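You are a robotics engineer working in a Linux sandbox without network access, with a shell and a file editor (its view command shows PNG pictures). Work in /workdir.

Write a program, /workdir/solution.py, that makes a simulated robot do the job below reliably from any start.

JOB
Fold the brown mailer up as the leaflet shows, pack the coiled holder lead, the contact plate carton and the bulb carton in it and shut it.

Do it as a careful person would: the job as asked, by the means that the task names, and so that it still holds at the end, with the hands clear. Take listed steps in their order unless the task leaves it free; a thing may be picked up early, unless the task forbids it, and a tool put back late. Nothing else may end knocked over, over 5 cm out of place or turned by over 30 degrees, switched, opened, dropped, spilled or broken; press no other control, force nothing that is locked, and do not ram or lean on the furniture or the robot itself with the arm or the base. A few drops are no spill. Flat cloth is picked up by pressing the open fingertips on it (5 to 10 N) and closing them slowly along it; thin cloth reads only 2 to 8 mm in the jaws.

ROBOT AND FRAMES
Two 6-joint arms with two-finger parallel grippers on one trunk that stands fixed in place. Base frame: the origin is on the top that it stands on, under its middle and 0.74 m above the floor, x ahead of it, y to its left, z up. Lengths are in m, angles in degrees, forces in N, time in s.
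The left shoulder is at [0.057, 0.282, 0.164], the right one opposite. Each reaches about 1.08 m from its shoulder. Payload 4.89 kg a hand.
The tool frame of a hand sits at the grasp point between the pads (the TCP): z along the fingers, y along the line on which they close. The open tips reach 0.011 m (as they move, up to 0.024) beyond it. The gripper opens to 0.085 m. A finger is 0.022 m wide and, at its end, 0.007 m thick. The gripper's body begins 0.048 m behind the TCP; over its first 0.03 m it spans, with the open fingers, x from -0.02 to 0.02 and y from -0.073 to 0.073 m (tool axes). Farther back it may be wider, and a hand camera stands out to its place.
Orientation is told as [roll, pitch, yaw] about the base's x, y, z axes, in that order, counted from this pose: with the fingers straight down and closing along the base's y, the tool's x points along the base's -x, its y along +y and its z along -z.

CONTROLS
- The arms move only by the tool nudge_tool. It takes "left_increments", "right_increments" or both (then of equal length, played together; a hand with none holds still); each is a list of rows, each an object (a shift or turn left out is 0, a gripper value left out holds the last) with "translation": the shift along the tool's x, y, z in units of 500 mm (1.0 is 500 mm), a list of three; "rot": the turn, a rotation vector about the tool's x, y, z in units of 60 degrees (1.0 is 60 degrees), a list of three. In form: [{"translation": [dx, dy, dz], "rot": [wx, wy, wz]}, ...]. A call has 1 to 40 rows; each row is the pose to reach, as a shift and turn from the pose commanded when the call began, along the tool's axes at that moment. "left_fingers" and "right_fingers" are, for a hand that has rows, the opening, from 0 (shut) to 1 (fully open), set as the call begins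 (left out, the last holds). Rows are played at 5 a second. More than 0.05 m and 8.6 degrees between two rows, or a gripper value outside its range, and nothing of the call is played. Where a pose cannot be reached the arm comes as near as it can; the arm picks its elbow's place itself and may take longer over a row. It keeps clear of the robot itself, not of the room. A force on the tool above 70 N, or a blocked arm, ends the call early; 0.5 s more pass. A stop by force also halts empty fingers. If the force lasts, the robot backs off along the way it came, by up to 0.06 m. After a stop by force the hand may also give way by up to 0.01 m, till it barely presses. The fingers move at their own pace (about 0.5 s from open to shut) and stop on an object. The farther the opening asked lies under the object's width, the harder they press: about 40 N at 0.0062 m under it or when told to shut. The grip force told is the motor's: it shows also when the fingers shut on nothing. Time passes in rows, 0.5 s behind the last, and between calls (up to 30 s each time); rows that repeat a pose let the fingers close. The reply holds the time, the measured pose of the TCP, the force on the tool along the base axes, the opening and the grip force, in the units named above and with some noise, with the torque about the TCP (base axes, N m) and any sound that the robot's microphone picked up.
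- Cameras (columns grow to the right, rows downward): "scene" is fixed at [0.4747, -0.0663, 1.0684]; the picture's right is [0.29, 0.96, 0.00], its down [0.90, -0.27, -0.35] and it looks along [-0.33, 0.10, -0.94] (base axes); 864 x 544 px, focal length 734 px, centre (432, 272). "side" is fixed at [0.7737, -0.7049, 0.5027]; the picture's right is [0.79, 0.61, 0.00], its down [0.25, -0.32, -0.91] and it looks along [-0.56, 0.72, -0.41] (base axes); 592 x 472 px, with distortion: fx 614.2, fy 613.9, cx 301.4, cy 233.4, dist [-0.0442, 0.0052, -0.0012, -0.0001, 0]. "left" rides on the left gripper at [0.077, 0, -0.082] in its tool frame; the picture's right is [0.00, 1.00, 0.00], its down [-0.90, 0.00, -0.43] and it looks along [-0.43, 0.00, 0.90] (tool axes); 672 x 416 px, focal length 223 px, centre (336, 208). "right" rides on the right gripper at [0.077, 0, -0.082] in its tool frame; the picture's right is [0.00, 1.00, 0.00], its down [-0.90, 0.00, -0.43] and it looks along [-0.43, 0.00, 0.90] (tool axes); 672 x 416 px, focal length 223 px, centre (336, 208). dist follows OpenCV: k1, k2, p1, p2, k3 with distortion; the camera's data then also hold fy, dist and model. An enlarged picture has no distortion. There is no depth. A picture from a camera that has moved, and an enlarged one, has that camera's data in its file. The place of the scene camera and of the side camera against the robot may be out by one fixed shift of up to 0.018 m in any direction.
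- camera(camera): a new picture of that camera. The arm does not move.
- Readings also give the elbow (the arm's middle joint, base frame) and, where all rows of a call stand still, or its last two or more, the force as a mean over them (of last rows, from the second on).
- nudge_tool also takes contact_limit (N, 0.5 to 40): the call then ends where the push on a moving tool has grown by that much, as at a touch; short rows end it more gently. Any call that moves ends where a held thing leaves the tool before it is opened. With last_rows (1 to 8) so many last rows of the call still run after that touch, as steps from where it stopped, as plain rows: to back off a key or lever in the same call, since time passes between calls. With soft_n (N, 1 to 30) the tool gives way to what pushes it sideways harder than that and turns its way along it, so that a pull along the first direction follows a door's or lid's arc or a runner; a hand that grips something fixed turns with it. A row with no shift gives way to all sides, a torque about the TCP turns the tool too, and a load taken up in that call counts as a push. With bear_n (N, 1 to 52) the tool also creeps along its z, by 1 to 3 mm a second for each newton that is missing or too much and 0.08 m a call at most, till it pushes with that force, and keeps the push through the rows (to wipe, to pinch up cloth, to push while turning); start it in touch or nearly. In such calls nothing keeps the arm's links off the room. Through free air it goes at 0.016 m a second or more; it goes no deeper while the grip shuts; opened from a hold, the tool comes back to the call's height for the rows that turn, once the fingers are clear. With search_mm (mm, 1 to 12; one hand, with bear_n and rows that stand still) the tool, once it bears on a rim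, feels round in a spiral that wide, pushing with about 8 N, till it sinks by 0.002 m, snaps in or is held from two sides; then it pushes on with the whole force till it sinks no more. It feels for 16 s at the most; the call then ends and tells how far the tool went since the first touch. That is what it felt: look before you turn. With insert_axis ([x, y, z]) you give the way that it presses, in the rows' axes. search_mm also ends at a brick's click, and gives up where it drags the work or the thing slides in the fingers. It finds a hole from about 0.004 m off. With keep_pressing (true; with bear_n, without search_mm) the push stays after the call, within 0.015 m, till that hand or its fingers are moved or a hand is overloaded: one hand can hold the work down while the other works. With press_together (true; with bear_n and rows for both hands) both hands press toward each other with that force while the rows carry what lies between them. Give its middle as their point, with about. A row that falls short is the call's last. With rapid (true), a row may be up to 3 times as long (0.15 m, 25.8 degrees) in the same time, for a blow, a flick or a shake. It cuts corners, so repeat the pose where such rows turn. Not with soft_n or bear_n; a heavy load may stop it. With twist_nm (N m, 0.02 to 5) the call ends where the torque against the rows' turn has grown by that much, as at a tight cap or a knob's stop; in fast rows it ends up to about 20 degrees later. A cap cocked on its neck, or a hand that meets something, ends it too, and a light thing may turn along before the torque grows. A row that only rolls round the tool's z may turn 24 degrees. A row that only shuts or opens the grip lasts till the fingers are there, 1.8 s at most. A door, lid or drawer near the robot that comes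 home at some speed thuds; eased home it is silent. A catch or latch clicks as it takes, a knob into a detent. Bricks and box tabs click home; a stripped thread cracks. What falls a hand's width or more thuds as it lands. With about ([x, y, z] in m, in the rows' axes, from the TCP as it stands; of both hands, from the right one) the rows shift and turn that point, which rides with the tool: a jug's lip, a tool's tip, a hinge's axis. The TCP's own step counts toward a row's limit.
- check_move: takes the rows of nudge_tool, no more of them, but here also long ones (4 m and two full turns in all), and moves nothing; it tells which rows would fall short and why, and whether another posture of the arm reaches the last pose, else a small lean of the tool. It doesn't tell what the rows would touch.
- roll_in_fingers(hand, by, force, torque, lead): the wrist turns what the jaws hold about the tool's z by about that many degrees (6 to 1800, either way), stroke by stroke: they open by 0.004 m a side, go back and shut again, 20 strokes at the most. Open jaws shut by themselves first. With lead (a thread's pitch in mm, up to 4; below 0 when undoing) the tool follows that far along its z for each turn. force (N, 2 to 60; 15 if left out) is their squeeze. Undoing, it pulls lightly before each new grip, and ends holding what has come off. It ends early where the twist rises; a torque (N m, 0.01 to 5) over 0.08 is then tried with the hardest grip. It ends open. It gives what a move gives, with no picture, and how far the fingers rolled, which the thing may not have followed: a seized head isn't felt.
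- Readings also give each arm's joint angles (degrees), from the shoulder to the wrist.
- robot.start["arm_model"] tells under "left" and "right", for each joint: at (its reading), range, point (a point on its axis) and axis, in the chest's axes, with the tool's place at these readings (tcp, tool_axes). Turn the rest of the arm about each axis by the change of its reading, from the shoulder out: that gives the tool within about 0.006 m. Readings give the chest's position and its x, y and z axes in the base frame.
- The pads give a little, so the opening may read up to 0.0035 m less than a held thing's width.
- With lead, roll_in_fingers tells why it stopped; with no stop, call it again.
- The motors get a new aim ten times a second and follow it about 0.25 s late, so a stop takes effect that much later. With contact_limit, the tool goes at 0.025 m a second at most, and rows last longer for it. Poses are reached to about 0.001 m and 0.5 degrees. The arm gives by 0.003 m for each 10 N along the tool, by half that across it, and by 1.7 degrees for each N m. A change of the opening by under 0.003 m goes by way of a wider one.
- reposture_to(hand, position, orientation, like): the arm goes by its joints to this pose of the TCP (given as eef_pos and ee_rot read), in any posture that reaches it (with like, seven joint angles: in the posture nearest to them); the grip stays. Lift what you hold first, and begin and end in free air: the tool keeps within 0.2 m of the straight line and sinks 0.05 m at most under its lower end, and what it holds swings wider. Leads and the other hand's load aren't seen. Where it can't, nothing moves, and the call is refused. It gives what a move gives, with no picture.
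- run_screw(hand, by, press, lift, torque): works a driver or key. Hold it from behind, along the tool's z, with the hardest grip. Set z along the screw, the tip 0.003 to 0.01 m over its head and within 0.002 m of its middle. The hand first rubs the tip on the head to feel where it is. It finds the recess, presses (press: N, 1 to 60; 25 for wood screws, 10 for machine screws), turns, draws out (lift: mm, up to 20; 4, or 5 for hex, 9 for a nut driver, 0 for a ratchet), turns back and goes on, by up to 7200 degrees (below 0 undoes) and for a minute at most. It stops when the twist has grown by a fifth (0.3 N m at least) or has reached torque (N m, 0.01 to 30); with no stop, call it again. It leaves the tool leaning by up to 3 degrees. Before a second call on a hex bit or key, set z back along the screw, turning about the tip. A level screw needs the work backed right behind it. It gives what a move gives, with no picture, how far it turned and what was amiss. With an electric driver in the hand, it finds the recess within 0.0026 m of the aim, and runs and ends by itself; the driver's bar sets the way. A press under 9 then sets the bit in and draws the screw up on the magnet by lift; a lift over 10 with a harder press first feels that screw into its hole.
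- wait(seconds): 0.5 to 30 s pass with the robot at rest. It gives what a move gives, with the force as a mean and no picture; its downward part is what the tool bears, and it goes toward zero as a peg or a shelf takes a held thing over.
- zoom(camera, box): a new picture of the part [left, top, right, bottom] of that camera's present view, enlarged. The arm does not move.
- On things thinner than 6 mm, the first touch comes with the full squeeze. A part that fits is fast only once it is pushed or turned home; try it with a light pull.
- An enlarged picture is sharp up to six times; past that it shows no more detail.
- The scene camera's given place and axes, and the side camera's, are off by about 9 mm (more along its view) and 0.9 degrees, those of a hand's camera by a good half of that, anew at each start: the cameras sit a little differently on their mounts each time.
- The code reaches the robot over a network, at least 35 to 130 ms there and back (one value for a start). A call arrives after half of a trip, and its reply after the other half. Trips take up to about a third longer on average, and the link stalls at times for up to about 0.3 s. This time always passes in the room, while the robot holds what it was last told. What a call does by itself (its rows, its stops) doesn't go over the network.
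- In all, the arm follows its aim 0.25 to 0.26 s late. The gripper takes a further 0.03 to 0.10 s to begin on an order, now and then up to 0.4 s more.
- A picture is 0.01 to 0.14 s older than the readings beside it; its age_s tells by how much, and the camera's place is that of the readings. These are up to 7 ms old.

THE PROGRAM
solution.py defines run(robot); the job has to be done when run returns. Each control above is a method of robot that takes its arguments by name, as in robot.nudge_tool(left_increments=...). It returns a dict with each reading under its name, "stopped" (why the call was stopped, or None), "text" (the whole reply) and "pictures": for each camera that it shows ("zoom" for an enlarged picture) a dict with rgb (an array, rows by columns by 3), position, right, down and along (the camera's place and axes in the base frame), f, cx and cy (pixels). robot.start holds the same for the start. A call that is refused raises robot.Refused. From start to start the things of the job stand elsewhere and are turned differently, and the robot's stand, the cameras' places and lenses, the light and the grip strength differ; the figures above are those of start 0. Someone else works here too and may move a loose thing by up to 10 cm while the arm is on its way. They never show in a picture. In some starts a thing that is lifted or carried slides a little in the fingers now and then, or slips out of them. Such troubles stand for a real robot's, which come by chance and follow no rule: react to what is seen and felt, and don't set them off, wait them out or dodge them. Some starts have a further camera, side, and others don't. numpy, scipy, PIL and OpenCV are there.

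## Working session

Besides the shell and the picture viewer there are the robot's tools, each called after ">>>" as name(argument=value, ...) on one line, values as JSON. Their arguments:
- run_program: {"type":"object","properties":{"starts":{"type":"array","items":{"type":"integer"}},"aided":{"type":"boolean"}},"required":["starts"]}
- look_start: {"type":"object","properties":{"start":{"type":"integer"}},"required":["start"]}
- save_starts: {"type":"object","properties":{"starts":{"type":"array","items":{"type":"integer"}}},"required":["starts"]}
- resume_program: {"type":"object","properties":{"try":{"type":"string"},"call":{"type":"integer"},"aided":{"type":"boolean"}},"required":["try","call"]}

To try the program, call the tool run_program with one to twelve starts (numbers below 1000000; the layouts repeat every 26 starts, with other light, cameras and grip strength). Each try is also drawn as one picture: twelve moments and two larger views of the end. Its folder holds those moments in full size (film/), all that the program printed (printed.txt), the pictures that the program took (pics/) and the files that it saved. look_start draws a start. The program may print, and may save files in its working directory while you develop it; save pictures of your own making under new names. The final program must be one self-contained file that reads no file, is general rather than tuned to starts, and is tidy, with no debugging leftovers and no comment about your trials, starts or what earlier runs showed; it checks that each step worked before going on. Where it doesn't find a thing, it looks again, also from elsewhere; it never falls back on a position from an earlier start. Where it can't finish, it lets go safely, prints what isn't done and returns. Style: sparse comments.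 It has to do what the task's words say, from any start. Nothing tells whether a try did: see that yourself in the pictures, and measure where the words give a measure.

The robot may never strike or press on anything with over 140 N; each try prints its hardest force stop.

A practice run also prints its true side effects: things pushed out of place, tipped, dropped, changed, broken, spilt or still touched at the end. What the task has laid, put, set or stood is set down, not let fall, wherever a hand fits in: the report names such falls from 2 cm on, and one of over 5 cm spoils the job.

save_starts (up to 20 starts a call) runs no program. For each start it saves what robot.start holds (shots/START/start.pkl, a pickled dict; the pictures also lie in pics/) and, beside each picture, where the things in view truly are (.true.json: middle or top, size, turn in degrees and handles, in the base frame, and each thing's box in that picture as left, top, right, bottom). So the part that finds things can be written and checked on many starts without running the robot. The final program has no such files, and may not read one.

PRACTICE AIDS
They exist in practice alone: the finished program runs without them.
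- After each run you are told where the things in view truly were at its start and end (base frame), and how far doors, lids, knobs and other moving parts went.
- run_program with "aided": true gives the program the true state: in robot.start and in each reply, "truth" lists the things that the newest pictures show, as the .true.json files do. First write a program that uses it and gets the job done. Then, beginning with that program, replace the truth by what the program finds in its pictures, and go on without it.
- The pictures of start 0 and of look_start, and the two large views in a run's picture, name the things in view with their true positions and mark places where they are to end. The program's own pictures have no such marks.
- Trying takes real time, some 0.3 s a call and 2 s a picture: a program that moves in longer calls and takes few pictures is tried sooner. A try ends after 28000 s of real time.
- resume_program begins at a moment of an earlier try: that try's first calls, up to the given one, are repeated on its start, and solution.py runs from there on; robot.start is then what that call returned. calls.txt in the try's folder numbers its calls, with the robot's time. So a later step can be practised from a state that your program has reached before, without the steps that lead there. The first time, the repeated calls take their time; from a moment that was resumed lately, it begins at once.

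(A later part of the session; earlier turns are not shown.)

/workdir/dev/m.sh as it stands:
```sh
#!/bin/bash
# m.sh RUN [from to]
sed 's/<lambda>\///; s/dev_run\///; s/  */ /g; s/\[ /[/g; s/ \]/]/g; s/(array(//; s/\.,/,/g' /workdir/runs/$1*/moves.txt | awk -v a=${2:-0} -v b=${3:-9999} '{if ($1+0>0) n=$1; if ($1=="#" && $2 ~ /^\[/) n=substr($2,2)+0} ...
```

>>> run_program(starts=[1,4,5,7,9,10,13,15], aided=true)

```text
start 1: the program ran to its end; ended at 753 s after 399 calls; force stops 0; side effects: none; picture: runs/067_start1/film.png
truly, at the start (base frame, m): brown mailer middle [0.17, -0.016, 0.002], turned 74.0 degrees; coiled holder lead middle [0.194, -0.362, 0.009], turned 33.0 degrees; brown mailer inside top [0.166, -0.015, 0.003], turned 74.0 degrees; contact plate carton middle [0.072, 0.267, 0.01], turned 50.0 degrees; bulb carton middle [0.176, 0.249, 0.014], turned 115.0 degrees; brown mailer front wall middle [0.245, -0.038, 0.002], turned to 0.0 degrees (shut 90.0, open 0.0); brown mailer right front ear middle [0.272, 0.061, 0.002], turned to -0.0 degrees (shut 90.0, open 0.0); brown mailer left front ear middle [0.217, -0.136, 0.002], turned to -0.0 degrees (shut 90.0, open 0.0)
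truly, at the end (base frame, m): brown mailer middle [0.218, 0.001, 0.002], turned 91.0 degrees; brown mailer right wall top middle [0.217, 0.082, 0.056], turned to 91.4 degrees (shut 90.0, open 0.0); brown mailer left wall top middle [0.219, -0.079, 0.057], turned to 86.6 degrees (shut 90.0, open 0.0); brown mailer right outer wall middle [0.217, 0.085, 0.029], turned to 89.5 degrees (shut 90.0, open 0.0); brown mailer left outer wall middle [0.219, -0.082, 0.029], turned to 89.5 degrees (shut 90.0, open 0.0); brown mailer right inner wall middle [0.217, 0.078, 0.03], turned to 87.9 degrees (shut 90.0, open 0.0); brown mailer left inner wall middle [0.219, -0.075, 0.03], turned to 92.6 degrees (shut 90.0, open 0.0); brown mailer right lid wing middle [0.215, 0.072, 0.035], turned to 94.3 degrees (shut 90.0, open 0.0); brown mailer left lid wing middle [0.217, -0.069, 0.035], turned to 94.6 degrees (shut 90.0, open 0.0); brown mailer front wall middle [0.27, 0.002, 0.029], turned to 89.8 degrees (shut 90.0, open 0.0); brown mailer tuck flap middle [0.266, 0.002, 0.028], turned to 87.3 degrees (shut 90.0, open 0.0); brown mailer lid middle [0.217, 0.001, 0.055], turned to 92.2 degrees (shut 90.0, open 0.0); brown mailer back wall middle [0.167, 0.001, 0.029], turned to 90.2 degrees (shut 90.0, open 0.0); red banded flat plug middle [0.235, -0.595, 0.008], turned 90.0 degrees
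truly, parts that move: brown mailer front wall turns from 90 (shut) to 0 (open) degrees: 0 at the start, 0 to 143.3 on the way, 89.8 at the end; brown mailer right front ear turns from 90 (shut) to 0 (open) degrees: -0 at the start, -14.3 to 170.9 on the way, 89.4 at the end; brown mailer left front ear turns from 90 (shut) to 0 (open) degrees: -0 at the start, -14.3 to 171.8 on the way, 89.6 at the end; brown mailer left inner wall turns from 90 (shut) to 0 (open) degrees: -0 at the start, -0.2 to 109.9 on the way, 92.6 at the end; brown mailer left wall top turns from 90 (shut) to 0 (open) degrees: -0 at the start, -0.7 to 90.2 on the way, 86.6 at the end; brown mailer left outer wall turns from 90 (shut) to 0 (open) degrees: -0 at the start, -1.6 to 91 on the way, 89.5 at the end; brown mailer left back ear turns from 90 (shut) to 0 (open) degrees: 0 at the start, -5.4 to 160.5 on the way, 89.4 at the end; brown mailer back wall turns from 90 (shut) to 0 (open) degrees: -0 at the start, -0 to 138.8 on the way, 90.2 at the end
DONE 395

start 4: the program ran to its end; ended at 706 s after 407 calls; force stops 0; side effects: none; picture: runs/067_start4/film.png
truly, at the start (base frame, m): brown mailer middle [0.259, -0.023, 0.002], turned 94.0 degrees; coiled holder lead middle [0.03, -0.291, 0.009], turned 111.0 degrees; brown mailer inside top [0.255, -0.023, 0.003], turned 94.0 degrees; contact plate carton middle [0.097, 0.138, 0.01], turned 83.0 degrees; bulb carton middle [0.023, 0.099, 0.014], turned 46.0 degrees; brown mailer left front ear middle [0.344, -0.119, 0.002], turned to -0.0 degrees (shut 90.0, open 0.0); brown mailer left inner wall middle [0.272, -0.194, 0.002], turned to -0.0 degrees (shut 90.0, open 0.0); brown mailer left wall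 top middle [0.27, -0.164, 0.002], turned to -0.0 degrees (shut 90.0, open 0.0); brown mailer left outer wall middle [0.267, -0.134, 0.002], turned to -0.0 degrees (shut 90.0, open 0.0); brown mailer right front ear middle [0.329, 0.085, 0.002], turned to -0.0 degrees (shut 90.0, open 0.0); brown mailer front wall middle [0.338, -0.017, 0.002], turned to 0.0 degrees (shut 90.0, open 0.0); brown mailer right wall top middle [0.249, 0.119, 0.002], turned to -0.0 degrees (shut 90.0, open 0.0); brown mailer right outer wall middle [0.251, 0.088, 0.002], turned to -0.0 degrees (shut 90.0, open 0.0); brown mailer left back ear middle [0.189, -0.131, 0.002], turned to 0.0 degrees (shut 90.0, open 0.0); brown mailer right inner wall middle [0.247, 0.149, 0.002], turned to -0.0 degrees (shut 90.0, open 0.0)
truly, at the end (base frame, m): brown mailer middle [0.272, 0.002, 0.002], turned 91.0 degrees; brown mailer right wall top middle [0.272, 0.082, 0.056], turned to 92.1 degrees (shut 90.0, open 0.0); brown mailer left wall top middle [0.273, -0.078, 0.057], turned to 88.6 degrees (shut 90.0, open 0.0); brown mailer right front ear middle [0.302, 0.082, 0.029], turned to 89.5 degrees (shut 90.0, open 0.0); brown mailer left front ear middle [0.304, -0.078, 0.029], turned to 89.4 degrees (shut 90.0, open 0.0); brown mailer right outer wall middle [0.272, 0.086, 0.029], turned to 89.5 degrees (shut 90.0, open 0.0); brown mailer left outer wall middle [0.273, -0.081, 0.029], turned to 89.5 degrees (shut 90.0, open 0.0); brown mailer right inner wall middle [0.272, 0.078, 0.03], turned to 87.1 degrees (shut 90.0, open 0.0); brown mailer right lid wing middle [0.271, 0.073, 0.035], turned to 94.3 degrees (shut 90.0, open 0.0); brown mailer left inner wall middle [0.273, -0.074, 0.03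], turned to 90.6 degrees (shut 90.0, open 0.0); brown mailer left lid wing middle [0.273, -0.069, 0.035], turned to 91.5 degrees (shut 90.0, open 0.0); brown mailer front wall middle [0.326, 0.003, 0.029], turned to 86.5 degrees (shut 90.0, open 0.0); brown mailer tuck flap middle [0.321, 0.003, 0.029], turned to 88.8 degrees (shut 90.0, open 0.0); brown mailer lid middle [0.272, 0.002, 0.055], turned to 90.6 degrees (shut 90.0, open 0.0); brown mailer back wall middle [0.222, 0.002, 0.029], turned to 91.4 degrees (shut 90.0, open 0.0)
truly, parts that move: brown mailer left front ear turns from 90 (shut) to 0 (open) degrees: -0 at the start, -14.3 to 172 on the way, 89.4 at the end; brown mailer left inner wall turns from 90 (shut) to 0 (open) degrees: -0 at the start, -0.6 to 109.2 on the way, 90.6 at the end; brown mailer left wall top turns from 90 (shut) to 0 (open) degrees: -0 at the start, -1.2 to 92.1 on the way, 88.6 at the end; brown mailer left outer wall turns from 90 (shut) to 0 (open) degrees: -0 at the start, -1.8 to 91 on the way, 89.5 at the end; brown mailer right front ear turns from 90 (shut) to 0 (open) degrees: -0 at the start, -14.3 to 172 on the way, 89.5 at the end; brown mailer front wall turns from 90 (shut) to 0 (open) degrees: 0 at the start, 0 to 143.3 on the way, 86.5 at the end; brown mailer right wall top turns from 90 (shut) to 0 (open) degrees: -0 at the start, -0 to 98.6 on the way, 92.1 at the end; brown mailer right outer wall turns from 90 (shut) to 0 (open) degrees: -0 at the start, -0 to 90.8 on the way, 89.5 at the end
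DONE 403

start 5: the program ran to its end; ended at 210 s after 149 calls; force stops 0; side effects: none; picture: runs/067_start5/film.png
truly, at the start (base frame, m): brown mailer middle [0.242, -0.051, 0.002], turned 62.0 degrees; coiled holder lead middle [0.259, -0.324, 0.009], turned 60.0 degrees; brown mailer inside top [0.239, -0.049, 0.003], turned 62.0 degrees; contact plate carton middle [0.009, 0.147, 0.01], turned -115.0 degrees; bulb carton middle [0.169, 0.234, 0.014], turned -176.0 degrees; brown mailer right inner wall middle [0.324, 0.101, 0.002], turned to -0.0 degrees (shut 90.0, open 0.0); brown mailer right front ear middle [0.359, 0.003, 0.002], turned to -0.0 degrees (shut 90.0, open 0.0); brown mailer right wall top middle [0.309, 0.074, 0.002], turned to -0.0 degrees (shut 90.0, open 0.0); brown mailer front wall middle [0.312, -0.088, 0.002], turned to 0.0 degrees (shut 90.0, open 0.0); brown mailer left front ear middle [0.262, -0.178, 0.002], turned to -0.0 degrees (shut 90.0, open 0.0); brown mailer right outer wall middle [0.295, 0.047, 0.002], turned to -0.0 degrees (shut 90.0, open 0.0)
truly, at the end (base frame, m): brown mailer middle [0.222, -0.037, 0.002], turned 64.0 degrees; coiled holder lead middle [0.259, -0.324, 0.009], turned 60.0 degrees; brown mailer inside top [0.218, -0.035, 0.003], turned 64.0 degrees; contact plate carton middle [0.235, 0.31, 0.01], turned -162.0 degrees; bulb carton middle [0.169, 0.234, 0.014], turned -176.0 degrees; brown mailer left front ear middle [0.242, -0.161, 0.016], turned to 0.0 degrees (shut 90.0, open 0.0); brown mailer right inner wall middle [0.298, 0.117, 0.002], turned to -0.0 degrees (shut 90.0, open 0.0); brown mailer right wall top middle [0.285, 0.09, 0.002], turned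 to -0.0 degrees (shut 90.0, open 0.0); brown mailer front wall middle [0.288, -0.07, 0.017], turned to 34.4 degrees (shut 90.0, open 0.0); brown mailer right outer wall middle [0.271, 0.062, 0.002], turned to 0.0 degrees (shut 90.0, open 0.0); brown mailer left wall top middle [0.159, -0.164, 0.002], turned to -0.0 degrees (shut 90.0, open 0.0); brown mailer left inner wall middle [0.145, -0.191, 0.002], turned to -0.0 degrees (shut 90.0, open 0.0); brown mailer left outer wall middle [0.172, -0.136, 0.002], turned to 0.0 degrees (shut 90.0, open 0.0); brown mailer right front ear middle [0.333, 0.022, 0.016], turned to 0.0 degrees (shut 90.0, open 0.0); brown mailer right back ear middle [0.198, 0.089, 0.002], turned to 0.3 degrees (shut 90.0, open 0.0); brown mailer right lid wing middle [0.122, 0.115, 0.002], turned to 0.1 degrees (shut 90.0, open 0.0)
truly, parts that move: brown mailer right inner wall turns from 90 (shut) to 0 (open) degrees: -0 at the start, -0 to -0 on the way, -0 at the end; brown mailer right front ear turns from 90 (shut) to 0 (open) degrees: -0 at the start, -0 to -0 on the way, 0 at the end; brown mailer right wall top turns from 90 (shut) to 0 (open) degrees: -0 at the start, -0 to -0 on the way, -0 at the end; brown mailer front wall turns from 90 (shut) to 0 (open) degrees: 0 at the start, 0 to 71.6 on the way, 34.4 at the end; brown mailer left front ear turns from 90 (shut) to 0 (open) degrees: -0 at the start, -0 to -0 on the way, 0 at the end; brown mailer right outer wall turns from 90 (shut) to 0 (open) degrees: -0 at the start, -0 to 0.3 on the way, 0 at the end; brown mailer left wall top turns from 90 (shut) to 0 (open) degrees: -0 at the start, -0 to -0 on the way, -0 at the end; brown mailer left outer wall turns from 90 (shut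) to 0 (open) degrees: -0 at the start, -0 to 0.2 on the way, 0 at the end
TROUBLE 2 call 81 take_front:810/rest:656/glide:278/move:265
Trying to raise the front wall: the right hand fell short.
TROUBLE 2 call 126 take_front:810/rest:656/glide:278/move:265
Trying to raise the front wall: the right hand fell short.
TROUBLE 2 call 139 raise_front:814/take_front:795/approach:716/track:709
Trying to raise the front wall: the mailer is not seen as it should be.
GAVE UP 2

start 7: the program ran to its end; ended at 708 s after 393 calls; force stops 0; side effects: none; picture: runs/067_start7/film.png
truly, at the start (base frame, m): brown mailer middle [0.157, 0.05, 0.002], turned 123.0 degrees; coiled holder lead middle [0.204, -0.221, 0.009], turned 160.0 degrees; brown mailer inside top [0.154, 0.048, 0.003], turned 123.0 degrees; contact plate carton middle [0.258, 0.231, 0.01], turned -82.0 degrees; bulb carton middle [0.103, 0.306, 0.014], turned -99.0 degrees; brown mailer right front ear middle [0.167, 0.178, 0.002], turned to -0.0 degrees (shut 90.0, open 0.0); brown mailer front wall middle [0.223, 0.093, 0.002], turned to 0.0 degrees (shut 90.0, open 0.0); brown mailer right inner wall middle [0.064, 0.194, 0.002], turned to -0.0 degrees (shut 90.0, open 0.0); brown mailer right wall top middle [0.08, 0.169, 0.002], turned to -0.0 degrees (shut 90.0, open 0.0)
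truly, at the end (base frame, m): brown mailer middle [0.272, 0.004, 0.002], turned 91.0 degrees; brown mailer right wall top middle [0.27, 0.084, 0.057], turned to 90.9 degrees (shut 90.0, open 0.0); brown mailer left wall top middle [0.273, -0.077, 0.057], turned to 80.4 degrees (shut 90.0, open 0.0); brown mailer right outer wall middle [0.27, 0.087, 0.029], turned to 89.5 degrees (shut 90.0, open 0.0); brown mailer left outer wall middle [0.273, -0.08, 0.029], turned to 89.6 degrees (shut 90.0, open 0.0); brown mailer right inner wall middle [0.27, 0.08, 0.03], turned to 88.4 degrees (shut 90.0, open 0.0); brown mailer right lid wing middle [0.269, 0.074, 0.034], turned to 94.3 degrees (shut 90.0, open 0.0); brown mailer left inner wall middle [0.273, -0.073, 0.031], turned to 98.7 degrees (shut 90.0, open 0.0); brown mailer left lid wing middle [0.271, -0.067, 0.034], turned to 93.2 degrees (shut 90.0, open 0.0); brown mailer front wall middle [0.323, 0.004, 0.029], turned to 89.6 degrees (shut 90.0, open 0.0); brown mailer tuck flap middle [0.32, 0.004, 0.028], turned to 86.9 degrees (shut 90.0, open 0.0); brown mailer lid middle [0.27, 0.004, 0.054], turned to 92.5 degrees (shut 90.0, open 0.0); brown mailer back wall middle [0.22, 0.003, 0.029], turned to 90.2 degrees (shut 90.0, open 0.0); red banded flat plug middle [0.285, -0.595, 0.008], turned 90.0 degrees; red lamp lead middle [0.135, -0.595, 0.004]
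truly, parts that move: brown mailer right front ear turns from 90 (shut) to 0 (open) degrees: -0 at the start, -12.6 to 166.1 on the way, 89.4 at the end; brown mailer front wall turns from 90 (shut) to 0 (open) degrees: 0 at the start, 0 to 142.5 on the way, 89.6 at the end; brown mailer right inner wall turns from 90 (shut) to 0 (open) degrees: -0 at the start, -0 to 108 on the way, 88.4 at the end; brown mailer right wall top turns from 90 (shut) to 0 (open) degrees: -0 at the start, -0 to 98.7 on the way, 90.9 at the end; brown mailer left inner wall turns from 90 (shut) to 0 (open) degrees: -0 at the start, -0.1 to 119.4 on the way, 98.7 at the end; brown mailer left wall top turns from 90 (shut) to 0 (open) degrees: -0 at the start, -0.5 to 82.7 on the way, 80.4 at the end; brown mailer left outer wall turns from 90 (shut) to 0 (open) degrees: -0 at the start, -2.5 to 91 on the way, 89.6 at the end; brown mailer left back ear turns from 90 (shut) to 0 (open) degrees: 0 at the start, -6.7 to 161.9 on the way, 89.4 at the end
DONE 389

start 9: the program ran to its end; ended at 155 s after 124 calls; force stops 0; side effects: none; picture: runs/067_start9/film.png
truly, at the start (base frame, m): brown mailer middle [0.158, -0.027, 0.002], turned 79.0 degrees; coiled holder lead middle [0.014, -0.274, 0.009], turned -178.0 degrees; brown mailer inside top [0.154, -0.027, 0.003], turned 79.0 degrees; contact plate carton middle [0.22, 0.241, 0.01], turned -70.0 degrees; bulb carton middle [0.122, 0.244, 0.014], turned -101.0 degrees; brown mailer front wall middle [0.235, -0.043, 0.002], turned to 0.0 degrees (shut 90.0, open 0.0); brown mailer left front ear middle [0.215, -0.143, 0.002], turned to -0.0 degrees (shut 90.0, open 0.0); brown mailer right front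 ear middle [0.254, 0.058, 0.002], turned to -0.0 degrees (shut 90.0, open 0.0)
truly, at the end (base frame, m): brown mailer middle [0.158, -0.027, 0.002], turned 79.0 degrees; coiled holder lead middle [0.214, -0.329, 0.009], turned 122.0 degrees; brown mailer inside top [0.154, -0.027, 0.003], turned 79.0 degrees; contact plate carton middle [0.267, 0.274, 0.01], turned -69.0 degrees; bulb carton middle [0.186, 0.27, 0.014], turned -50.0 degrees; brown mailer left front ear middle [0.215, -0.143, 0.002], turned to -0.0 degrees (shut 90.0, open 0.0); brown mailer right inner wall middle [0.191, 0.141, 0.002], turned to -0.0 degrees (shut 90.0, open 0.0); brown mailer right wall top middle [0.185, 0.112, 0.002], turned to -0.0 degrees (shut 90.0, open 0.0); brown mailer right front ear middle [0.254, 0.058, 0.002], turned to -0.0 degrees (shut 90.0, open 0.0); brown mailer left inner wall middle [0.125, -0.196, 0.002], turned to -0.0 degrees (shut 90.0, open 0.0); brown mailer left wall top middle [0.131, -0.167, 0.002], turned to -0.0 degrees (shut 90.0, open 0.0); brown mailer front wall middle [0.235, -0.043, 0.002], turned to 0.0 degrees (shut 90.0, open 0.0); brown mailer left outer wall middle [0.137, -0.136, 0.002], turned to -0.0 degrees (shut 90.0, open 0.0); brown mailer right outer wall middle [0.18, 0.082, 0.002], turned to -0.0 degrees (shut 90.0, open 0.0); brown mailer right back ear middle [0.102, 0.088, 0.002], turned to 0.0 degrees (shut 90.0, open 0.0); brown mailer left back ear middle [0.062, -0.113, 0.002], turned to 0.0 degrees (shut 90.0, open 0.0)
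truly, parts that move: brown mailer front wall turns from 90 (shut) to 0 (open) degrees: 0 at the start, 0 to 0 on the way, 0 at the end; brown mailer left front ear turns from 90 (shut) to 0 (open) degrees: -0 at the start, -0 to -0 on the way, -0 at the end; brown mailer right front ear turns from 90 (shut) to 0 (open) degrees: -0 at the start, -0 to -0 on the way, -0 at the end; brown mailer left inner wall turns from 90 (shut) to 0 (open) degrees: -0 at the start, -0 to -0 on the way, -0 at the end; brown mailer left wall top turns from 90 (shut) to 0 (open) degrees: -0 at the start, -0 to -0 on the way, -0 at the end; brown mailer left outer wall turns from 90 (shut) to 0 (open) degrees: -0 at the start, -0 to -0 on the way, -0 at the end; brown mailer left back ear turns from 90 (shut) to 0 (open) degrees: 0 at the start, 0 to 0 on the way, 0 at the end; brown mailer back wall turns from 90 (shut) to 0 (open) degrees: -0 at the start, -0 to -0 on the way, -0 at the end
TROUBLE 2 call 89 raise_front:814/take_front:797/press:296/move:265
Trying to raise the front wall: the right hand fell short.
TROUBLE 2 call 101 raise_front:814/take_front:797/press:296/move:265
Trying to raise the front wall: the right hand fell short.
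TROUBLE 2 call 113 raise_front:814/take_front:797/press:296/move:265
Trying to raise the front wall: the right hand fell short.
GAVE UP 2

start 10: the program ran to its end; ended at 717 s after 410 calls; force stops 0; side effects: none; picture: runs/067_start10/film.png
truly, at the start (base frame, m): brown mailer middle [0.199, -0.047, 0.002], turned 126.0 degrees; coiled holder lead middle [0.17, -0.282, 0.009], turned 52.0 degrees; brown mailer inside top [0.195, -0.049, 0.003], turned 126.0 degrees; contact plate carton middle [0.25, 0.259, 0.01], turned 82.0 degrees; bulb carton middle [0.256, 0.163, 0.014], turned -53.0 degrees
truly, at the end (base frame, m): brown mailer middle [0.27, 0.002, 0.002], turned 90.0 degrees; brown mailer right wall top middle [0.27, 0.082, 0.057], turned to 90.9 degrees (shut 90.0, open 0.0); brown mailer left wall top middle [0.271, -0.078, 0.057], turned to 86.9 degrees (shut 90.0, open 0.0); brown mailer right outer wall middle [0.27, 0.085, 0.029], turned to 89.5 degrees (shut 90.0, open 0.0); brown mailer left outer wall middle [0.271, -0.082, 0.029], turned to 89.5 degrees (shut 90.0, open 0.0); brown mailer right inner wall middle [0.27, 0.078, 0.03], turned to 88.3 degrees (shut 90.0, open 0.0); brown mailer left inner wall middle [0.271, -0.074, 0.03], turned to 92.3 degrees (shut 90.0, open 0.0); brown mailer right lid wing middle [0.264, 0.072, 0.035], turned to 94.5 degrees (shut 90.0, open 0.0); brown mailer left lid wing middle [0.265, -0.069, 0.035], turned to 93.0 degrees (shut 90.0, open 0.0); brown mailer front wall middle [0.322, 0.002, 0.029], turned to 89.2 degrees (shut 90.0, open 0.0); brown mailer tuck flap middle [0.316, 0.002, 0.029], turned to 82.2 degrees (shut 90.0, open 0.0); brown mailer lid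 middle [0.264, 0.002, 0.055], turned to 96.6 degrees (shut 90.0, open 0.0); brown mailer back wall middle [0.217, 0.001, 0.029], turned to 85.3 degrees (shut 90.0, open 0.0)
truly, parts that move: brown mailer left inner wall turns from 90 (shut) to 0 (open) degrees: -0 at the start, -0 to 109.9 on the way, 92.3 at the end; brown mailer left wall top turns from 90 (shut) to 0 (open) degrees: -0 at the start, -0 to 89.9 on the way, 86.9 at the end; brown mailer left outer wall turns from 90 (shut) to 0 (open) degrees: -0 at the start, -2.3 to 90.9 on the way, 89.5 at the end; brown mailer left back ear turns from 90 (shut) to 0 (open) degrees: 0 at the start, -4.6 to 156 on the way, 89.4 at the end; brown mailer left front ear turns from 90 (shut) to 0 (open) degrees: -0 at the start, -14 to 172 on the way, 89.5 at the end; brown mailer left lid wing turns from 90 (shut) to 0 (open) degrees: 0 at the start, -9.8 to 170.6 on the way, 93 at the end; brown mailer back wall turns from 90 (shut) to 0 (open) degrees: -0 at the start, -0 to 138.7 on the way, 85.3 at the end; brown mailer front wall turns from 90 (shut) to 0 (open) degrees: 0 at the start, 0 to 143.2 on the way, 89.2 at the end
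DONE 406

start 13: the program ran to its end; ended at 706 s after 392 calls; force stops 0; side effects: none; picture: runs/067_start13/film.png
truly, at the start (base frame, m): brown mailer middle [0.157, -0.02, 0.002], turned 109.0 degrees; coiled holder lead middle [0.136, -0.281, 0.009], turned 105.0 degrees; brown mailer inside top [0.153, -0.022, 0.003], turned 109.0 degrees; contact plate carton middle [0.032, 0.294, 0.01], turned 9.0 degrees; bulb carton middle [0.254, 0.176, 0.014], turned -143.0 degrees; brown mailer left front ear middle [0.264, -0.091, 0.002], turned to -0.0 degrees (shut 90.0, open 0.0); brown mailer left inner wall middle [0.214, -0.182, 0.002], turned to -0.0 degrees (shut 90.0, open 0.0); brown mailer left wall top middle [0.204, -0.154, 0.002], turned to -0.0 degrees (shut 90.0, open 0.0)
truly, at the end (base frame, m): brown mailer middle [0.22, 0.0, 0.002], turned 91.0 degrees; brown mailer left front ear middle [0.252, -0.08, 0.029], turned to 89.5 degrees (shut 90.0, open 0.0); brown mailer right front ear middle [0.25, 0.08, 0.029], turned to 89.4 degrees (shut 90.0, open 0.0); brown mailer left wall top middle [0.221, -0.08, 0.057], turned to 87.9 degrees (shut 90.0, open 0.0); brown mailer right wall top middle [0.219, 0.08, 0.056], turned to 91.5 degrees (shut 90.0, open 0.0); brown mailer left outer wall middle [0.221, -0.084, 0.029], turned to 89.5 degrees (shut 90.0, open 0.0); brown mailer right outer wall middle [0.219, 0.083, 0.029], turned to 89.5 degrees (shut 90.0, open 0.0); brown mailer left inner wall middle [0.221, -0.077, 0.03], turned to 91.3 degrees (shut 90.0, open 0.0); brown mailer right inner wall middle [0.219, 0.076, 0.03], turned to 87.8 degrees (shut 90.0, open 0.0); brown mailer left lid wing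 middle [0.221, -0.071, 0.035], turned to 93.3 degrees (shut 90.0, open 0.0); brown mailer right lid wing middle [0.219, 0.071, 0.035], turned to 93.7 degrees (shut 90.0, open 0.0); brown mailer front wall middle [0.274, 0.001, 0.029], turned to 85.4 degrees (shut 90.0, open 0.0); brown mailer tuck flap middle [0.269, 0.001, 0.029], turned to 88.5 degrees (shut 90.0, open 0.0); brown mailer lid middle [0.22, 0.0, 0.055], turned to 90.9 degrees (shut 90.0, open 0.0); brown mailer back wall middle [0.169, -0.001, 0.029], turned to 91.4 degrees (shut 90.0, open 0.0); red banded flat plug middle [0.235, -0.595, 0.008], turned 90.0 degrees
truly, parts that move: brown mailer left front ear turns from 90 (shut) to 0 (open) degrees: -0 at the start, -16.4 to 172 on the way, 89.5 at the end; brown mailer left inner wall turns from 90 (shut) to 0 (open) degrees: -0 at the start, -0.3 to 108.7 on the way, 91.3 at the end; brown mailer left wall top turns from 90 (shut) to 0 (open) degrees: -0 at the start, -0.7 to 91.2 on the way, 87.9 at the end; brown mailer left outer wall turns from 90 (shut) to 0 (open) degrees: -0 at the start, -2.2 to 91 on the way, 89.5 at the end; brown mailer left back ear turns from 90 (shut) to 0 (open) degrees: 0 at the start, -8.5 to 162.7 on the way, 89.4 at the end; brown mailer front wall turns from 90 (shut) to 0 (open) degrees: 0 at the start, 0 to 143.8 on the way, 85.4 at the end; brown mailer left lid wing turns from 90 (shut) to 0 (open) degrees: 0 at the start, 0 to 171.5 on the way, 93.3 at the end; brown mailer back wall turns from 90 (shut) to 0 (open) degrees: -0 at the start, -0 to 140.9 on the way, 91.4 at the end
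DONE 388

start 15: the program ran to its end; ended at 754 s after 437 calls; force stops 0; side effects: none; picture: runs/067_start15/film.png
truly, at the start (base frame, m): brown mailer middle [0.156, -0.044, 0.002], turned 91.0 degrees; coiled holder lead middle [0.052, -0.224, 0.009], turned -12.0 degrees; brown mailer inside top [0.152, -0.044, 0.003], turned 91.0 degrees; contact plate carton middle [0.056, 0.295, 0.01], turned -37.0 degrees; bulb carton middle [0.212, 0.228, 0.014], turned 180.0 degrees; brown mailer left front ear middle [0.236, -0.145, 0.002], turned to -0.0 degrees (shut 90.0, open 0.0)
truly, at the end (base frame, m): brown mailer middle [0.219, 0.001, 0.002], turned 90.0 degrees; brown mailer right wall top middle [0.219, 0.081, 0.056], turned to 91.6 degrees (shut 90.0, open 0.0); brown mailer left wall top middle [0.219, -0.079, 0.057], turned to 87.3 degrees (shut 90.0, open 0.0); brown mailer right outer wall middle [0.219, 0.085, 0.029], turned to 89.5 degrees (shut 90.0, open 0.0); brown mailer left outer wall middle [0.219, -0.082, 0.029], turned to 89.5 degrees (shut 90.0, open 0.0); brown mailer right inner wall middle [0.219, 0.078, 0.03], turned to 87.6 degrees (shut 90.0, open 0.0); brown mailer left inner wall middle [0.219, -0.075, 0.03], turned to 92.0 degrees (shut 90.0, open 0.0); brown mailer right lid wing middle [0.219, 0.072, 0.035], turned to 94.0 degrees (shut 90.0, open 0.0); brown mailer left lid wing middle [0.219, -0.069, 0.035], turned to 94.4 degrees (shut 90.0, open 0.0); brown mailer front wall middle [0.272, 0.001, 0.029], turned to 87.5 degrees (shut 90.0, open 0.0); brown mailer tuck flap middle [0.268, 0.001, 0.029], turned to 88.8 degrees (shut 90.0, open 0.0); brown mailer lid middle [0.219,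 0.001, 0.055], turned to 90.7 degrees (shut 90.0, open 0.0); brown mailer back wall middle [0.168, 0.001, 0.029], turned to 91.4 degrees (shut 90.0, open 0.0); red banded flat plug middle [0.235, -0.595, 0.008], turned 90.0 degrees; blue banded flat plug middle [0.235, -0.67, 0.008], turned 90.0 degrees
truly, parts that move: brown mailer left front ear turns from 90 (shut) to 0 (open) degrees: -0 at the start, -14.1 to 172 on the way, 89.4 at the end; brown mailer left inner wall turns from 90 (shut) to 0 (open) degrees: -0 at the start, -0.9 to 109.7 on the way, 92 at the end; brown mailer left wall top turns from 90 (shut) to 0 (open) degrees: -0 at the start, -1.5 to 90.5 on the way, 87.3 at the end; brown mailer left outer wall turns from 90 (shut) to 0 (open) degrees: -0 at the start, -1.9 to 91 on the way, 89.5 at the end; brown mailer front wall turns from 90 (shut) to 0 (open) degrees: 0 at the start, 0 to 143.2 on the way, 87.5 at the end; brown mailer left back ear turns from 90 (shut) to 0 (open) degrees: 0 at the start, -6.8 to 164.9 on the way, 89.4 at the end; brown mailer right front ear turns from 90 (shut) to 0 (open) degrees: -0 at the start, -14.1 to 172 on the way, 89.4 at the end; brown mailer back wall turns from 90 (shut) to 0 (open) degrees: -0 at the start, -0 to 139.9 on the way, 91.4 at the end
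TROUBLE 1 call 57 clear_table:1129/park:1116
Trying to make room for the flaps: the contact plate carton cannot be set down.
DONE 433
```

```bash
cd /workdir; W=170 dev/m.sh 067_start5 76 84; echo; W=170 dev/m.sh 067_start9 80 90; echo; W=170 dev/m.sh 067_start15 48 62; grep -h WALL runs/067*/log.txt | sort | uniq -c | sort -rn | head
```

```text
76 raise_front/take_front l [57.3 35. 28.3] F[4.1 -0.2 -1.3] o28.6 g2 r [-13.9 2.5 5.3] F[-3.5 -1.8 39.5] o74.0 g19
77 raise_front/take_front l [64. 35.3 22.4] F[-0.8 -0.1 5.3] o2.6 g40 r [-14.2 2.6 5.3] F[-5.4 -2.1 38.6] o74.0 g19
78 take_front/pinch l [64. 35.2 22.3] F[-1.2 -0.1 5.2] o2.6 g40 r [-14.1 2.7 5.3] F[-4.9 -2.7 39.] o74.0 g19
# [79] STOP stopped in row 3 (right hand): the held thing left the tool; the commanded pose is now the
79 rest/rise r [-12.8 0.3 28.8] F[-0.5 -0.1 0.6] o69.7 g0
80 rest/rise r [-13.5 2.1 84.] F[-0.4 0.5 0.1] o69.7 g0
81 take_front/rest r [54.3 -45.6 106.7] F[-0.1 -0.2 -0.8] o85.4 g0
#TROUBLE 2 call 81 take_front:810/rest:656/glide:278/move:265 the right hand fell short
82 withdraw/back_off l [64.4 35.2 22.7] F[0.3 0.2 0.] o16.7 g0
83 withdraw/back_off l [99.2 35.5 71.6] F[0.5 -0.7 0.1] o16.7 g0
84 withdraw/back_off r [54.1 -45.6 106.6] F[-0. 0.1 0.1] o85.4 g0

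85 approach/fly r [-13.2 -1. 59.] F[0.1 -0.3 0.] o69.9 g0
# [87] fit r2 [158.4 -27.6 -10.9] d [-0.1 -0.6 0.2] agree 0.91 [0.1 0.2 0.1]
# true [0.158, -0.027, 0.002] -11.0
88 raise_front/take_front r [-12.3 0.4 15.5] F[0.5 -0. -0.6] o69.9 g0
89 take_front/press r [-12.3 0.1 15.2] F[-0.2 -0.4 -0.1] o69.9 g0
#TROUBLE 2 call 89 raise_front:814/take_front:797/press:296/move:265 the right hand fell short
90 withdraw/back_off l [130.7 324. 149.] F[0. 0.2 0.1] o85.2 g0

50 park/take l [-72.2 291.4 76.7] F[0.2 -0.4 -0.8] o80.2 g0
# [51] spot conta l1 [56.1 297.2 -37.1] true [56, 295, 10.]), -37.0)
52 park/take l [-83.8 318.3 49.7] F[-0.1 0.7 0.2] o80.2 g0
53 park/take l [-89.9 340.8 15.7] F[-0. -0.8 0.2] o80.2 g0
54 park/take l [-93.6 347.8 9.3] F[0.2 -0.1 -0.] o31.5 g18
55 park/take l [-84.4 325.2 43.1] F[0.5 -0.2 -3.2] o31.5 g18
56 clear_table/park l [91.7 396.8 50.9] F[0.9 -0.5 0.7] o31.5 g18
57 park/set_down l [91.5 395.4 41.8] F[0.2 -0.4 0.4] o31.5 g17
#TROUBLE 1 call 57 clear_table:1129/park:1116 the contact plate carton cannot be set down
58 put_back/rise l [91.7 395.2 78.7] F[1.2 0.1 -0.4] o31.5 g18
59 withdraw/put_back l [-93.7 343.3 32.2] F[1.3 -4.8 15.] o31.5 g18
60 put_back/set_down l [-94.2 344. 28.9] F[-0.5 0.1 -0.9] o31.5 g17
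61 withdraw/back_off l [-93.5 342.4 31.2] F[-0.2 0.3 -0.] o45.4 g0
62 withdraw/back_off l [-77. 299.6 68.4] F[0.4 0.6 -0.5] o45.4 g0
      1    [319] WALL elbow 415 fore 500 put_in/take/glide
      1    [189] WALL elbow 517 fore 452 approach/fly/glide
      1    [155] WALL elbow 490 fore 452 approach/fly/glide
      1    [147] WALL elbow 517 fore 452 approach/fly/glide
      1    [145] WALL elbow 513 fore 452 approach/fly/glide
```

```bash
cd /workdir && grep -h " out " runs/067*/log.txt | sed 's/.*out //' | awk '{k=$1; gsub(/[\[\]]/," "); c=$3+0; t=$4+0; n[k]++; if(c>mc[k])mc[k]=c; st[k]+=t} END{for(k in n) print k,n[k],"maxcard",mc[k],"mean table",st[k]/n[k]}'; dev/m.sh 067_start7 | grep -A22 "close the first side" | tail -3;  dev/m.sh 067_start7 | grep -E "seat_tab|click" | head -22; dev/m.sh 067_start10 | tail -22
```

```text
['back'] 12 maxcard  mean table 146.25
['tuck'] 12 maxcard  mean table 19.5
['lid'] 12 maxcard  mean table 125.5
['front'] 11 maxcard  mean table 27.5455
# [185] heard: click
185 seat_tab/press l [50.8 41.6 25.] F[-1.7 -11.9 0.] o3.2 g22 r [7.8 -121.7 10.6] F[-3.9 15.2 31.7] o85.8 g2
186 close_side/seat_tab r [5.3 -112.7 15.6] F[0.4 -0.8 -0.2] o84.8 g0
175 close_side/seat_tab r [6.3 -90.4 16.7] F[-0.2 1.6 -0.4] o38.6 g0
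176 close_side/seat_tab r [5.4 -102.5 15.7] F[0.2 1.5 0.8] o63.0 g1
177 close_side/seat_tab r [7. -115.2 16.6] F[-1.1 1.7 1.2] o85.1 g1
178 close_side/seat_tab r [5.6 -118.8 16.4] F[1.1 1.9 -0.9] o85.1 g1
179 close_side/seat_tab l [50.2 42.7 25.3] F[-2. -7.4 0.1] o3.0 g22 r [6. -121.3 17.6] F[1.8 7.1 -0.5] o85.1 g2
180 close_side/seat_tab l [50.3 42.1 25.4] F[-2.1 -9.2 0.1] o3.2 g22 r [6.3 -122.2 17.5] F[2.2 9.2 0.3] o85.8 g1
181 seat_tab/press l [50.6 42.1 24.8] F[-1.7 -10.1 0.] o3.2 g22 r [6.6 -121.8 14.2] F[2.2 11.9 8.7] o85.8 g1
182 seat_tab/press l [50.6 41.9 25.] F[-1.9 -11.2 0.1] o3.2 g22 r [6.9 -122.3 13.3] F[-1. 15.6 16.3] o85.8 g1
183 seat_tab/press l [50.7 41.8 24.9] F[-1.5 -11.4 0.1] o3.2 g22 r [7.2 -122. 12.2] F[-1.6 14.4 24.1] o85.8 g2
184 seat_tab/press l [50.6 41.7 25.1] F[-1.8 -11.9 -0.2] o3.2 g22 r [7.6 -121.8 11.3] F[-4. 16.8 29.1] o85.8 g2
# [185] heard: click
185 seat_tab/press l [50.8 41.6 25.] F[-1.7 -11.9 0.] o3.2 g22 r [7.8 -121.7 10.6] F[-3.9 15.2 31.7] o85.8 g2
186 close_side/seat_tab r [5.3 -112.7 15.6] F[0.4 -0.8 -0.2] o84.8 g0
187 close_side/seat_tab r [6. -108.1 80.7] F[-0.5 0.3 0.6] o84.8 g0
188 seat_tab/rest r [-208.3 -200.2 149.8] F[0.9 -0.3 -0.1] o84.8 g0
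224 close_side/seat_tab l [6.1 88.8 15.7] F[1.9 -7.7 2.1] o39.7 g5 r [50.3 -41.8 25.5] F[-1.3 7.6 0.9] o3.4 g22
225 close_side/seat_tab l [5.8 100.1 16.2] F[0.5 -8.4 4.3] o63.8 g5 r [50.4 -42.1 25.4] F[0.4 7.5 0.] o3.4 g23
226 close_side/seat_tab l [5.5 112. 17.] F[1.6 -9.9 3.5] o85.6 g0 r [50.3 -41.4 25.5] F[-1.5 9. 0.1] o3.4 g22
227 seat_tab/press l [5.8 112.2 16.2] F[0.6 -11.8 14.] o85.6 g1 r [50.3 -41.3 25.4] F[-1.6 9.7 0.] o3.4 g22
228 seat_tab/press l [5.9 111.3 12.2] F[-1.4 -13.8 17.2] o85.6 g1 r [50.3 -41.3 25.4] F[-1.2 9.5 0.1] o3.4 g22
229 seat_tab/press l [6.3 110.8 8.7] F[-1.4 -14.6 17.8] o85.6 g1 r [50.3 -41.1 25.4] F[-1.2 10.3 0.1] o3.4 g22
230 seat_tab/press l [6.8 110.7 5.8] F[-0.9 -17.9 21.5] o85.6 g2 r [50.3 -41.1 25.3] F[-1.2 10.9 -0.5] o3.4 g22
391 shut/lower_lid l [61.4 11.6 114.2] F[-0.6 0.1 1.6] o81.1 g1 r [5.4 -86.9 56.2] F[-1.6 -1.4 16.8] o61.8 g5
392 shut/lower_lid l [53.3 9.7 112.7] F[-1.4 -0.6 0.9] o65.7 g1 r [5.4 -86.9 56.2] F[-2. -0.6 16.3] o61.8 g5
393 shut/lower_lid l [46. 10.1 112.2] F[-1. -0.5 2.] o50.9 g0 r [5.4 -86.9 56.2] F[-2.3 -1.8 16.3] o61.8 g5
394 shut/lower_lid l [36.8 8.9 109.5] F[-0.7 1.4 2.2] o32.7 g1 r [5.5 -86.9 56.2] F[-1.2 -0. 17.5] o61.8 g5
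395 shut/lower_lid l [18.8 8.4 94.3] F[4.5 -1.9 2.8] o33.4 g2 r [5.4 -86.8 56.2] F[-1.8 -1.6 16.9] o61.8 g5
396 shut/lower_lid l [25.5 8.6 73.8] F[3. 1. 0.1] o33.4 g2 r [5.4 -86.8 56.2] F[-2.3 -0.3 17.] o61.8 g5
397 shut/lower_lid l [32.8 7.8 80.6] F[-1.3 -0.2 3.3] o42.8 g1 r [5.4 -87.2 56.4] F[-0.8 -0.5 15.1] o61.7 g5
398 shut/lower_lid l [36.7 8.3 59.] F[1.1 -0.6 1.5] o42.3 g0 r [5.5 -87.2 56.4] F[-0.9 0.2 15.1] o61.7 g4
399 shut/lower_lid r [5.5 -87.2 56.3] F[-1.6 -0.5 15.] o61.7 g4
400 shut/lower_lid l [36.2 9.8 130.1] F[0.6 0.8 -0.4] o42.3 g0 r [5.6 -87.2 56.3] F[-1.4 0.2 14.7] o61.7 g4
401 shut/rest l [74.9 265.5 152.9] F[-0.1 -0.1 -0.8] o85.2 g0 r [5.6 -87.3 56.3] F[-1.7 -1.2 14.4] o61.7 g4
# [402] STOP stopped in row 2 (right hand): the held thing left the tool; the commanded pose is now the
402 logged/shut r [4. -95.7 75.5] F[-0.5 -0.6 -0.1] o63.3 g0
403 logged/shut r [4.7 -109.7 116.5] F[-0. 0.6 0.4] o60.2 g0
404 shut/rest r [82.7 -265.6 150.] F[0.6 0.5 0.] o84.8 g0
# [406] fit r2 [270.6 2.7 0.6] d [1. 1. 1.2] agree 0.98 [0.1 0.2 0.1] front=89 back=86 lid=90 wing+=93 wing-=93 fe-=90 be-=90 fe+=90 be+=90 tuck=86
# true [0.27, 0.002, 0.002] 0.0 rt=91 lt=87 rfe=89 lfe=90 ro=90 lo=90 ri=88 li=92 rw=94 lw=93 rbe=89
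# [406] out ['lid'] card/table [0. 172.]
# [406] out ['lid'] card/table [0. 106.]
# [406] out ['tuck'] card/table [0. 30.]
# [406] out ['tuck'] card/table [0. 16.]
#END B=85 F=89 lfe=90 li=92 lw=93 lo=90 lt=87 lid=97 rbe=89 rfe=89 ri=88 rw=94 ro=90 rt=91 tuck flap=82
```

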